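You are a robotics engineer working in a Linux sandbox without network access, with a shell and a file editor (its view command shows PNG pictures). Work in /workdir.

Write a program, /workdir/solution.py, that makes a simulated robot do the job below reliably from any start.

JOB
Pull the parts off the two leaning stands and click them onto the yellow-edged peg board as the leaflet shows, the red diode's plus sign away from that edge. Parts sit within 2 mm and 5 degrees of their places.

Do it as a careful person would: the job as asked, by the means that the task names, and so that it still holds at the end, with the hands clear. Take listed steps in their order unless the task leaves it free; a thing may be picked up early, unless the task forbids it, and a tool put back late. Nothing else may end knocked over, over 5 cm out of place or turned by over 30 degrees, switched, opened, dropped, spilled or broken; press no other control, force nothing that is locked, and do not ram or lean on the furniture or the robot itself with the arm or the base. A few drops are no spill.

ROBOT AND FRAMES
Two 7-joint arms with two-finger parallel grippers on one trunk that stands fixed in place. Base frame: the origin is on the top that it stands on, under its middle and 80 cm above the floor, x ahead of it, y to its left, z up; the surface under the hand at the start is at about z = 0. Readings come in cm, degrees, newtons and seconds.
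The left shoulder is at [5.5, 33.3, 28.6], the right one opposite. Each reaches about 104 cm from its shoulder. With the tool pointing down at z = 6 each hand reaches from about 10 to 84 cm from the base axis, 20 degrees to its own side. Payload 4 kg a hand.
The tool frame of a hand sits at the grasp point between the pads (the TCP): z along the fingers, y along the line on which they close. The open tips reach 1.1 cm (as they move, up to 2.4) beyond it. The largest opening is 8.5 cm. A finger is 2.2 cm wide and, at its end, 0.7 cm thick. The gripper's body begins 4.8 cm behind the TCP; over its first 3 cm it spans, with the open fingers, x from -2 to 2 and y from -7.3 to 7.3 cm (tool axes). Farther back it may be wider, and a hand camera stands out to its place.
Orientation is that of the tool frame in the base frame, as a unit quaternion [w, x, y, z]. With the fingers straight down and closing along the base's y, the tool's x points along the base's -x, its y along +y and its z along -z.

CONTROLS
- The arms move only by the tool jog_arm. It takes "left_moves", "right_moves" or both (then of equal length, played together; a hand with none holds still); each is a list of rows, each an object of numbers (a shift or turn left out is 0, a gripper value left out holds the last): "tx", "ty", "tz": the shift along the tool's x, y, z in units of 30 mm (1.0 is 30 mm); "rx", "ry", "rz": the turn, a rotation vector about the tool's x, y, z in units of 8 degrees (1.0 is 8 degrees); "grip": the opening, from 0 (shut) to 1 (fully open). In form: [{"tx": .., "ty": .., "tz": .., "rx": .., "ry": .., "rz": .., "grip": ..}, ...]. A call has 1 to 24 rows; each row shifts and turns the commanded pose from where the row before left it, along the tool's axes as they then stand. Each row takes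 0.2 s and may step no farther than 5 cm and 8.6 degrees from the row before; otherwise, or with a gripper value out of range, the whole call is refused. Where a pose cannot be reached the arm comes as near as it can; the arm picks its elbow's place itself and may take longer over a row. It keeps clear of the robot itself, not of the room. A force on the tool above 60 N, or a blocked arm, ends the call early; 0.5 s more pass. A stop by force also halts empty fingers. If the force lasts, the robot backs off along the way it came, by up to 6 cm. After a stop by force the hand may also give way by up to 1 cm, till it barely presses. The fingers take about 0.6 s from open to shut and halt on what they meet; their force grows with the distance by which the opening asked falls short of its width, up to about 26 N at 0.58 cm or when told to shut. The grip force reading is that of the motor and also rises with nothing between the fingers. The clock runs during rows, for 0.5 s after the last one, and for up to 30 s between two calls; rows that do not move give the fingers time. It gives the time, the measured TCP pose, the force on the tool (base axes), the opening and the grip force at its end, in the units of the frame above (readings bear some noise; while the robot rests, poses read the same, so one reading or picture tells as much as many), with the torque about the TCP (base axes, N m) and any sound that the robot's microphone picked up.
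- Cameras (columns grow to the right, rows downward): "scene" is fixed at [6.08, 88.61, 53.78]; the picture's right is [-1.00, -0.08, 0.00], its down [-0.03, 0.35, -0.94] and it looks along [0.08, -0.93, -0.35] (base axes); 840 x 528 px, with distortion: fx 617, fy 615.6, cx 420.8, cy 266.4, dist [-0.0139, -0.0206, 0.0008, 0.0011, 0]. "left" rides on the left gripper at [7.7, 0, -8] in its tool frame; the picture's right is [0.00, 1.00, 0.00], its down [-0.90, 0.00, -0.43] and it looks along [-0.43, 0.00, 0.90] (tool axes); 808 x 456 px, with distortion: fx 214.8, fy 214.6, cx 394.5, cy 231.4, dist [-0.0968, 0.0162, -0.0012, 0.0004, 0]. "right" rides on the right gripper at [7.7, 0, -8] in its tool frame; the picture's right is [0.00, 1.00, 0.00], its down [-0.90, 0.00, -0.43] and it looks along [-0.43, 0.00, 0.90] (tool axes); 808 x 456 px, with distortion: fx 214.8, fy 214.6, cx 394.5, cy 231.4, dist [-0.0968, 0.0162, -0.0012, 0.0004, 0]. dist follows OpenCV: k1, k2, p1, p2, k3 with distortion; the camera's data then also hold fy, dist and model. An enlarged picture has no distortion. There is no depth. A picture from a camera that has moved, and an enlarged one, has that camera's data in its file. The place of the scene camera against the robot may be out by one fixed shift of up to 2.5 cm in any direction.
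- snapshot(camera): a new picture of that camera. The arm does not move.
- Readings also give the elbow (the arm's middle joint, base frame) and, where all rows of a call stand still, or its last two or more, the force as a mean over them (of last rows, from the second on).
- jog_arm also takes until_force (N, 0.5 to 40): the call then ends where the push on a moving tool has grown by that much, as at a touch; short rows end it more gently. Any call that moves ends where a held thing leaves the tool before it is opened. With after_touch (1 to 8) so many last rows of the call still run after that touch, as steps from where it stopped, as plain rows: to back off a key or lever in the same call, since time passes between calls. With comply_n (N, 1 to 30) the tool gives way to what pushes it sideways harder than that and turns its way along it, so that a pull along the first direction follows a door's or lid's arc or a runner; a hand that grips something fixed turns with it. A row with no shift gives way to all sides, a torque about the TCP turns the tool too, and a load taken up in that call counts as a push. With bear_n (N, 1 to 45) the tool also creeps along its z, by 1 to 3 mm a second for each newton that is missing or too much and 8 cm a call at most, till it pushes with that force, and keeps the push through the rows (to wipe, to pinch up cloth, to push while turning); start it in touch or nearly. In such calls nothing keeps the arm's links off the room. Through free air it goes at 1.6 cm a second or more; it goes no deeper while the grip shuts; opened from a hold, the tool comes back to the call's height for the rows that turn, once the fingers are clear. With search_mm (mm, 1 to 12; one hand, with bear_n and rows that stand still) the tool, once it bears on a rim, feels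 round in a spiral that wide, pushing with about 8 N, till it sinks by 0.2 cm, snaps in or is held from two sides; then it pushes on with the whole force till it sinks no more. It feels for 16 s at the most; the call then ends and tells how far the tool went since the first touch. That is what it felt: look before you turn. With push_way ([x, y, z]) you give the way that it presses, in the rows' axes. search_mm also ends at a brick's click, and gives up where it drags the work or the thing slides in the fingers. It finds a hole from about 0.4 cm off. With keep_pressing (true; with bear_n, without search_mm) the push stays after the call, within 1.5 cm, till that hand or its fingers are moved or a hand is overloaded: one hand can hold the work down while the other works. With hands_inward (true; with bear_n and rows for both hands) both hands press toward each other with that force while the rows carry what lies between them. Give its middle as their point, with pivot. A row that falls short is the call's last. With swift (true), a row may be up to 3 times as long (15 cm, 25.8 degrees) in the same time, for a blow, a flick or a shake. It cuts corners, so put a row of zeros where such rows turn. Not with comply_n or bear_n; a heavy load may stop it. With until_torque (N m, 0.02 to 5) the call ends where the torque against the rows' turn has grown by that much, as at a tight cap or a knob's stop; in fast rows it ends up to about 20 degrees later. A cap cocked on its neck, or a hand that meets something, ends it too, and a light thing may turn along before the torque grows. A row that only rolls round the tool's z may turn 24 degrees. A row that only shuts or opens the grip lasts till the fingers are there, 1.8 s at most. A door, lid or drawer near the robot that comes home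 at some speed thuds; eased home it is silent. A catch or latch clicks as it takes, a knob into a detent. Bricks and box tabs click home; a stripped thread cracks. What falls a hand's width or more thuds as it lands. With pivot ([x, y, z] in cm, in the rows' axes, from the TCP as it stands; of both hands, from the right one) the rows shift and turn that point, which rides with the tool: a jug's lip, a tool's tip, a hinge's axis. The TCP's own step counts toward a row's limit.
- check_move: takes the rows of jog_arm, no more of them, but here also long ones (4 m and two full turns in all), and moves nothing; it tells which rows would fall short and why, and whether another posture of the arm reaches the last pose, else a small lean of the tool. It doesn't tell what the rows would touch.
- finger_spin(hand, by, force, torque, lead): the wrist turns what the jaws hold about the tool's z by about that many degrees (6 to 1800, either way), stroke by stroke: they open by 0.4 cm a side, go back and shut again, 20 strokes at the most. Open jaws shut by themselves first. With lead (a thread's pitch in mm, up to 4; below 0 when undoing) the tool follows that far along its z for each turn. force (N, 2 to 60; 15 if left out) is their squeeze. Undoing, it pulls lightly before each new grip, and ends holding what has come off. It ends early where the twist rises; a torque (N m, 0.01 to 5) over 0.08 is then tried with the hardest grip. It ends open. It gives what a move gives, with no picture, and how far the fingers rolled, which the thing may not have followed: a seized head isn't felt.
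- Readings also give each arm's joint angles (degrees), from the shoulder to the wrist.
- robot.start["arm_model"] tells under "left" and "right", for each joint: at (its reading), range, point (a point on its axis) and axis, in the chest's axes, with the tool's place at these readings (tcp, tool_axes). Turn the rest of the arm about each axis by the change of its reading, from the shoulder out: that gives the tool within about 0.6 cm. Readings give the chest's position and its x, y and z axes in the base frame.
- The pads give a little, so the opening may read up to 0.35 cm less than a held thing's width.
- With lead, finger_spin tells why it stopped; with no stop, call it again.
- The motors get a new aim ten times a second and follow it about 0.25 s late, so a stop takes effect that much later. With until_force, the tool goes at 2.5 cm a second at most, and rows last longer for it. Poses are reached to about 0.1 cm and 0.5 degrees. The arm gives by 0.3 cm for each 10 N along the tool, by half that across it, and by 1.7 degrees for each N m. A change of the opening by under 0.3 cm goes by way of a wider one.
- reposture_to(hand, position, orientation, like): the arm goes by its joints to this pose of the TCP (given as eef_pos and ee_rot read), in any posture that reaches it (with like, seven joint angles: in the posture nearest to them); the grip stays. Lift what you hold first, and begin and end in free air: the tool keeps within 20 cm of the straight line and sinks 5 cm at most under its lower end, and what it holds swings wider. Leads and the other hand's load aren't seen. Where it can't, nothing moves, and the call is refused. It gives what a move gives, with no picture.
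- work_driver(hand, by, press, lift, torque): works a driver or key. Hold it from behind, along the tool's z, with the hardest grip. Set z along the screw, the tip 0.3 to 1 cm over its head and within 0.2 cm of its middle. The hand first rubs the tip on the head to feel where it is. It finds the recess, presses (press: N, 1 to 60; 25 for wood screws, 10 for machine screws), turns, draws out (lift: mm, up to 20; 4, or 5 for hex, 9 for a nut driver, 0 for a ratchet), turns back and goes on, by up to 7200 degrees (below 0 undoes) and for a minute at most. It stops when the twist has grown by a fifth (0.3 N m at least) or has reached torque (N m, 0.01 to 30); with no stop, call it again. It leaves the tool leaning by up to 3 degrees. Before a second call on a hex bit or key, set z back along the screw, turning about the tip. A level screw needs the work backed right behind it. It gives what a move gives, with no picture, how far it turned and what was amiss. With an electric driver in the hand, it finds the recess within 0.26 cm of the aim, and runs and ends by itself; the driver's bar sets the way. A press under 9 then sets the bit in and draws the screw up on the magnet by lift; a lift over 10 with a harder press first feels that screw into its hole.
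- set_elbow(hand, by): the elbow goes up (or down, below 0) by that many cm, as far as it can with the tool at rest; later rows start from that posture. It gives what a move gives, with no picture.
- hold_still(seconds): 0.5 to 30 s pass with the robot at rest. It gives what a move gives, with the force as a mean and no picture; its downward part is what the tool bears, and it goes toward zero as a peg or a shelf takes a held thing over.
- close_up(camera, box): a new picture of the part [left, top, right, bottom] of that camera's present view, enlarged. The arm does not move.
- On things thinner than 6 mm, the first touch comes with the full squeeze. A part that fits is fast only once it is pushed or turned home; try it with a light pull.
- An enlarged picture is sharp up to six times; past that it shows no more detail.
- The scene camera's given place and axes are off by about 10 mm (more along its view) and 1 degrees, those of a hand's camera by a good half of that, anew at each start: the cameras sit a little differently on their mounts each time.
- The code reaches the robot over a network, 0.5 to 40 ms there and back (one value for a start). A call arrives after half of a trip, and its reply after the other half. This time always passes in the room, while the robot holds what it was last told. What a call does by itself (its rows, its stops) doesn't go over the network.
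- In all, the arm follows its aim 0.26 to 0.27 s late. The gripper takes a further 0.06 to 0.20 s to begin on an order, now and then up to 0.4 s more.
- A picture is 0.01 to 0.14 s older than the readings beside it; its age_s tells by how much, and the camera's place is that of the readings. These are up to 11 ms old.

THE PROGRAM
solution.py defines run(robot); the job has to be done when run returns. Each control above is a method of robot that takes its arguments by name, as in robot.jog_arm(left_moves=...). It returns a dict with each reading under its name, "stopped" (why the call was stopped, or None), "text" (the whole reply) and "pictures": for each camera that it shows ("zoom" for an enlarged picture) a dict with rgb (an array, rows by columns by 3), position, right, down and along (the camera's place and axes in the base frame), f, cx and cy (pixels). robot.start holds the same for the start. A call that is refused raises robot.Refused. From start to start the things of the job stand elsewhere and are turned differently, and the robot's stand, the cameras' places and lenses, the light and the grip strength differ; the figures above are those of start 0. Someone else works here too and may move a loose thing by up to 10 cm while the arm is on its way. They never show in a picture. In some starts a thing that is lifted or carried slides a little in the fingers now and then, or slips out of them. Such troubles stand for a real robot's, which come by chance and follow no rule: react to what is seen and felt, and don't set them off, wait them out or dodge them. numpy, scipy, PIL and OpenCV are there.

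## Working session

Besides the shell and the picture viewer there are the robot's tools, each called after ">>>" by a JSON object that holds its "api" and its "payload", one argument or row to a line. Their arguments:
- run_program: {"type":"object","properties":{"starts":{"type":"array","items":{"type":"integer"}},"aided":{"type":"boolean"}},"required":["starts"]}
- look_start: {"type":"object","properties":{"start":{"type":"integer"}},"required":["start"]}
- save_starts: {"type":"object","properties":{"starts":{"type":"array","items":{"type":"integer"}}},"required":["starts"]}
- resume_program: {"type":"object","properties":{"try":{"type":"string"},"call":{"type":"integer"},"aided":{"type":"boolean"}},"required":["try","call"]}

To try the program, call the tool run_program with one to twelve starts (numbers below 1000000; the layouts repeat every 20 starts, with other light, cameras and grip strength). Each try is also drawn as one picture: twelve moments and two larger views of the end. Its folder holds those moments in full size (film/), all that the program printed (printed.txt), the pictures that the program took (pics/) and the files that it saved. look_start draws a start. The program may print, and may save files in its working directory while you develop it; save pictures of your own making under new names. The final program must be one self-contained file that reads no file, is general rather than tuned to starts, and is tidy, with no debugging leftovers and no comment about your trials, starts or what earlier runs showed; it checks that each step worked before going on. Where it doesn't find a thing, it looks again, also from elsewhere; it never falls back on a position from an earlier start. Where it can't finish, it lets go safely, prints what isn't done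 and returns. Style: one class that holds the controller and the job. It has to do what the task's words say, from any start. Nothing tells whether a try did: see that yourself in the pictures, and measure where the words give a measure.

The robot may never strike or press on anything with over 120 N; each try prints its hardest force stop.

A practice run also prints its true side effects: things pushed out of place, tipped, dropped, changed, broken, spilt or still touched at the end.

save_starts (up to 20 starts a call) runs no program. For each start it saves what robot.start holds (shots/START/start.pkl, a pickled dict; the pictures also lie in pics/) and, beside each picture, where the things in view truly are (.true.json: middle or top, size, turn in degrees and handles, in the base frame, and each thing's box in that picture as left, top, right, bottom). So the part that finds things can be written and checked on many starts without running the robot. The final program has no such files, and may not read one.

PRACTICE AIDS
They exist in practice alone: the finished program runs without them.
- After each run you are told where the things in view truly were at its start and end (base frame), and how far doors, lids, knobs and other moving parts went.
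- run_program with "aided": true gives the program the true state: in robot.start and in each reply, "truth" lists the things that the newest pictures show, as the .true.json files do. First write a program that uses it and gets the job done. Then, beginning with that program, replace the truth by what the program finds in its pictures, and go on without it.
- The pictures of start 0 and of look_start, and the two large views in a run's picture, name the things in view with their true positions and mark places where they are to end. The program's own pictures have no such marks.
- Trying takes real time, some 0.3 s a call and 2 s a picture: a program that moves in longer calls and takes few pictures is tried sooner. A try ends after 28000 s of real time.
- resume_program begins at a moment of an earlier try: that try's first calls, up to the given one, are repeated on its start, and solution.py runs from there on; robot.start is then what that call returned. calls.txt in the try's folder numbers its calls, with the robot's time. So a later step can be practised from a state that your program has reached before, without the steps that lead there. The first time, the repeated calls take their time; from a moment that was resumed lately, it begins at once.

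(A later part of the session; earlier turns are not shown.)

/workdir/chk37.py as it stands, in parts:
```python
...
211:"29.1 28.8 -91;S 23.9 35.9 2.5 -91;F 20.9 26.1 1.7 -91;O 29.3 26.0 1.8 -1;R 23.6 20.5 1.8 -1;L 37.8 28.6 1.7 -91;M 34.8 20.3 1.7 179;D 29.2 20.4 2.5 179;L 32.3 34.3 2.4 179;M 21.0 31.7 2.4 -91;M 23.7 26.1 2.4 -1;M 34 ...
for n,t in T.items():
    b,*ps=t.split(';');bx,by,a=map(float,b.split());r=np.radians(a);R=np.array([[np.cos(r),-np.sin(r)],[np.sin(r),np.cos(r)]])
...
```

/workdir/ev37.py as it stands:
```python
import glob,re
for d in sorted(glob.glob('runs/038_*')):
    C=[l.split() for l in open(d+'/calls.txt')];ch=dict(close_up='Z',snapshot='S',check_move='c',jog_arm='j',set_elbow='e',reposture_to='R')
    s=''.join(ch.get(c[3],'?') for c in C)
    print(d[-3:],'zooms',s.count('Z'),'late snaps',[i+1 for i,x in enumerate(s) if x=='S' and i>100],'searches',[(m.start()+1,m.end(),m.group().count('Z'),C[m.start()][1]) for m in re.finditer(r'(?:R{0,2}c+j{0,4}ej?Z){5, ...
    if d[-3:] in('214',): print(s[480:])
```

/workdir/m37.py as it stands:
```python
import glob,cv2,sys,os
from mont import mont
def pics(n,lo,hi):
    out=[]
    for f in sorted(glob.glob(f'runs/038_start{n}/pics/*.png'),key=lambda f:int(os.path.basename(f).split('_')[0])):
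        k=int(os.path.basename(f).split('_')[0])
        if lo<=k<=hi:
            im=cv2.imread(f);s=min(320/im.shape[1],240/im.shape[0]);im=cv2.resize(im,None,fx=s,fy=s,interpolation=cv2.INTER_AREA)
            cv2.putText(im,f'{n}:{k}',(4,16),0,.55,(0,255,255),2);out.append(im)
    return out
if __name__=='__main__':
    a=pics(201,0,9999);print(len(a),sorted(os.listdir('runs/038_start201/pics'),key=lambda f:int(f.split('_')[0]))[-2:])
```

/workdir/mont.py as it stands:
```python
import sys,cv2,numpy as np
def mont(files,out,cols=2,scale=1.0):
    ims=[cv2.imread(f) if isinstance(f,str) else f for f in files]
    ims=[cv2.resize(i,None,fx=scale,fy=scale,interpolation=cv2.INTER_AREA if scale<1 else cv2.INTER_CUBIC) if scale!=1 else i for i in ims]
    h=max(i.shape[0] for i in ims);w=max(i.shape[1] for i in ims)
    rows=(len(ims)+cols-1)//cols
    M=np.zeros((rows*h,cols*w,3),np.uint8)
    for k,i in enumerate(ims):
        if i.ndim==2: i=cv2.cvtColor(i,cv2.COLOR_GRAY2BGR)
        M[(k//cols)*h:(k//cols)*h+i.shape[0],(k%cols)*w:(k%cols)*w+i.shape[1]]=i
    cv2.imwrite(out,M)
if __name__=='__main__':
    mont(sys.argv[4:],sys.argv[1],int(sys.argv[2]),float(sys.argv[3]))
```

```bash
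cd /workdir; cmp solution.py final_v2.py && cmp solution.py runs/041_start231/solution.py && echo same; python - <<'E'
s=open('chk37.py').read()
i=s.index('T={');j=s.index('for n,t in T.items()')
T='''T={
231:"29.0 29.0 -91;S 23.9 36.1 2.5 -91;F 20.9 26.4 1.7 -91;O 29.3 26.2 1.8 -1;R 23.6 20.7 1.8 -1;L 37.8 28.9 1.7 -91;M 34.8 20.5 1.7 -1;D 29.2 20.6 2.5 179;L 32.3 34.6 2.4 179;M 21.0 32.0 2.4 -91;M 23.7 26.3 2.4 -1;M 34.9 26.1 2.4 179;H 20.8 22.2 2.4 -91;H 37.6 21.9 2.4 -91",
232:"35.8 9.4 -91;S 30.7 16.5 2.5 -91;F 27.7 6.8 1.7 -92;O 36.1 6.6 1.8 -1;R 30.3 1.1 1.8 -1;L 44.5 9.2 1.7 89;M 41.5 0.9 1.7 179;D 35.9 1.0 2.5 179;L 39.1 14.9 2.4 178;M 27.8 12.4 2.4 89;M 30.5 6.7 2.4 -1;M 41.7 6.4 2.4 179;H 27.5 2.6 2.4 89;H 44.3 2.2 2.4 88",
233:"31.2 7.9 -84;S 25.2 14.4 2.5 -84;F 23.4 4.4 1.7 -84;O 31.8 5.2 1.8 6;R 26.7 -0.9 1.8 5;L 39.8 8.8 1.7 -85;M 37.9 0.2 1.7 5;D 32.3 -0.4 2.5 -174;L 33.7 13.8 2.4 -175;M 22.8 9.9 2.4 -84;M 37.3 5.7 2.4 -175;M 26.2 4.6 2.4 -175;H 23.8 0.2 2.4 -85;H 40.5 1.8 2.4 -84",
234:"30.9 30.9 -90;S 25.7 37.9 2.5 -91;F 22.8 28.1 1.7 -90;O 31.2 28.1 1.8 0;R 25.5 22.5 1.8 0;L 34.1 36.4 2.4 179;M 22.8 33.7 2.4 -91;D 31.1 22.5 2.5 179;L 39.6 30.8 1.7 -91;M 36.7 22.4 1.7 -1;M 36.8 28.0 2.4 179;M 25.6 28.1 2.4 179;H 22.7 23.9 2.4 -90;H 39.5 23.8 2.4 -91",
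235:"22.6 31.3 -90;S 17.3 38.3 2.5 -90;F 14.5 28.5 1.7 -90;O 22.9 28.5 1.8 0;R 17.3 22.9 1.8 0;L 31.3 31.3 1.7 -90;M 28.5 22.9 1.7 0;D 22.9 22.9 2.5 -180;L 25.7 36.9 2.4 -179;M 28.5 28.5 2.4 -180;M 14.5 34.1 2.4 -90;M 17.3 28.5 2.4 -180;H 14.5 24.3 2.4 -90;H 31.3 24.3 2.4 -90",
236:"34.7 7.4 -92;S 29.7 14.6 2.5 -93;F 26.6 4.9 1.7 -92;O 35.0 4.6 1.8 -2;R 29.1 -0.8 1.8 -2;L 38.1 12.9 2.4 178;M 40.6 4.4 2.4 178;D 34.7 -1.0 2.5 178;L 43.5 7.1 1.7 88;M 29.4 4.8 2.4 178;M 26.8 10.5 2.4 88;M 40.3 -1.2 1.7 -2;H 26.4 0.7 2.4 88;H 43.2 0.1 2.4 -93",
237:"30.6 5.0 -91;S 25.5 12.1 2.5 -92;F 22.4 2.4 1.7 -91;O 30.8 2.2 1.8 -2;R 25.1 -3.3 1.8 -2;L 33.8 10.5 2.4 178;M 22.6 8.0 2.4 89;D 30.7 -3.4 2.5 179;L 39.3 4.7 1.7 88;M 36.4 2.0 2.4 179;M 25.2 2.3 2.4 179;M 36.3 -3.6 1.7 -1;H 22.3 -1.8 2.4 -91;H 39.1 -2.3 2.4 -92",
238:"32.2 5.6 -93;S 27.2 12.9 2.5 -93;F 24.0 3.2 1.7 -93;O 32.4 2.8 1.8 -3;R 26.5 -2.5 1.8 -2;L 35.5 11.1 2.4 177;M 24.2 8.8 2.4 87;D 32.1 -2.8 2.5 178;L 40.9 5.2 1.7 87;M 37.9 2.6 2.4 177;M 26.8 3.1 2.4 177;M 37.7 -3.0 1.7 -3;H 23.8 -1.0 2.4 -93;H 40.5 -1.8 2.4 87",
239:"32.5 6.2 -90;S 27.2 13.2 2.5 -90;F 24.4 3.4 1.7 -90;O 32.8 3.4 1.8 0;R 27.2 -2.2 1.8 0;L 41.2 6.2 1.7 -90;M 38.4 -2.2 1.7 180;D 32.8 -2.2 2.5 -180;L 35.6 11.8 2.4 180;M 38.4 3.4 2.4 -1;M 24.4 9.0 2.4 90;M 27.2 3.4 2.4 180;H 24.4 -0.8 2.4 -90;H 41.2 -0.8 2.4 90"}
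'''
open('chk41.py','w').write(s[:i]+T+s[j:])
E
python chk41.py; rm -rf __pycache__; sed -i 's/038_/041_/' ev37.py m37.py; python ev37.py | cut -c1-260; timeout 60 python - <<'E'
from m37 import *
rows=[]
for n in range(230,240):
    F=sorted(int(os.path.basename(f).split('_')[0]) for f in glob.glob(f'runs/041_start{n}/pics/*.png') if 'zoom' not in f)
    late=[k for k in F if k>128];ev=[k for i,k in enumerate(late) if i==0 or k-late[i-1]>45][:4]
    print(n,late[:12],ev)
    for k in ev:
        r=pics(n,k-40,k-1)[-1:]+pics(n,k,k+70)[:7:1];r=r[:2]+r[4:8];rows+=r+[r[0]*0]*(6-len(r))
mont(rows[:54],'v/e41.png',6,0.8)
E
```

```text
same
231 13 parts; worst mm 1.2, deg 0, height mm 0.7
232 13 parts; worst mm 1.1, deg 1, height mm 0.7
233 13 parts; worst mm 1.5, deg 1, height mm 0.7
234 13 parts; worst mm 1.4, deg 1, height mm 0.7
235 13 parts; worst mm 0.0, deg 1, height mm 0.7
236 13 parts; worst mm 1.1, deg 1, height mm 0.7
237 13 parts; worst mm 1.7, deg 1, height mm 0.7
238 13 parts; worst mm 1.1, deg 1, height mm 0.7
239 13 parts; worst mm 0.0, deg 1, height mm 0.7
230 zooms 150 late snaps [127, 177, 182, 386, 393, 480, 485, 755, 760, 844, 849, 1006, 1011, 1030, 1035, 1039, 1043, 1047, 1051, 1055, 1059, 1063, 1066, 1069, 1072, 1075, 1078, 1081] searches [(129, 158, 6, '187.4'), (184, 212, 6, '293.4'), (270, 300, 6, '457.
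231 zooms 71 late snaps [] searches []
232 zooms 69 late snaps [] searches []
233 zooms 65 late snaps [] searches []
234 zooms 75 late snaps [232] searches [(234, 264, 6, '391.7')]
235 zooms 71 late snaps [315] searches [(317, 349, 6, '509.6')]
236 zooms 67 late snaps [160, 177] searches []
237 zooms 63 late snaps [] searches []
238 zooms 65 late snaps [] searches []
239 zooms 87 late snaps [132, 475, 480] searches [(134, 172, 7, '191.9'), (485, 515, 6, '743.5')]
230 [151, 207, 212, 429, 436, 526, 531, 810, 815, 901, 906, 1066] [151, 207, 429, 526]
231 [] []
232 [] []
233 [] []
234 [267] [267]
235 [355] [355]
236 [185, 203] [185]
237 [] []
238 [] []
239 [158, 524, 529] [158, 524]
```

View /workdir/v/e41.png

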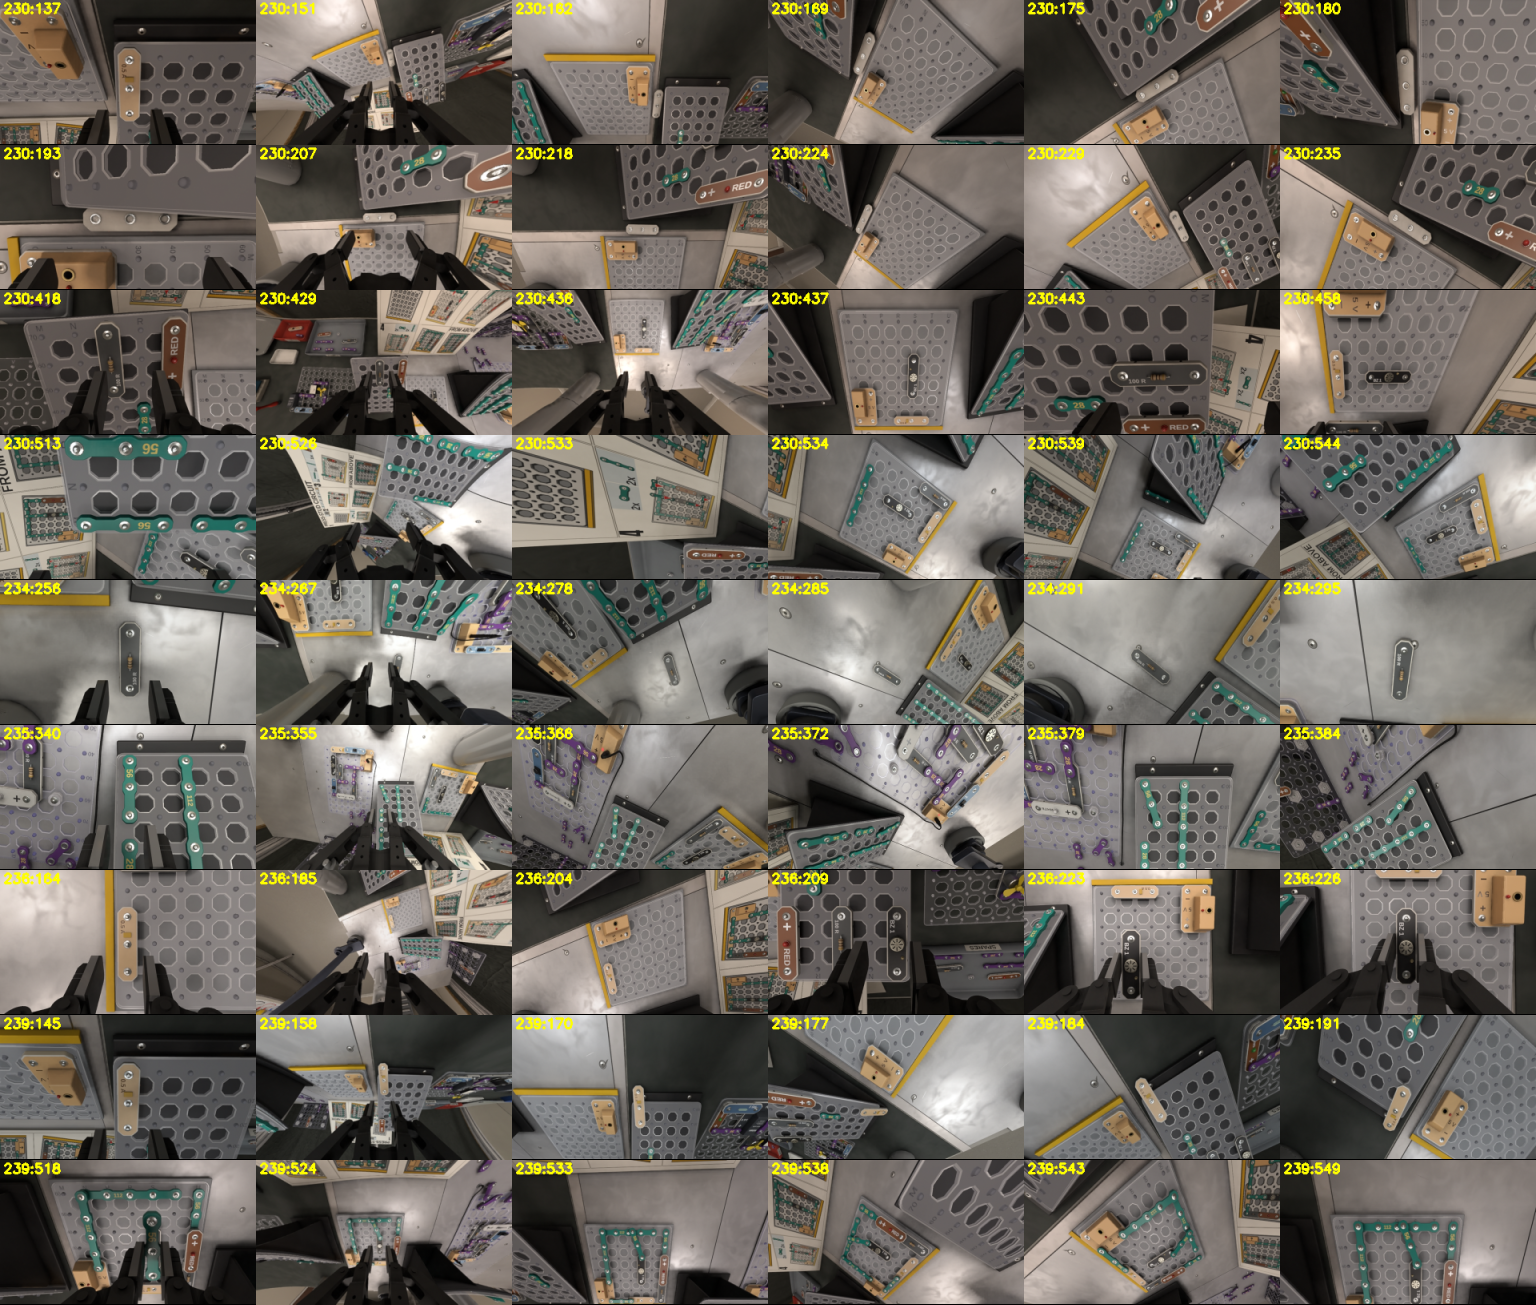

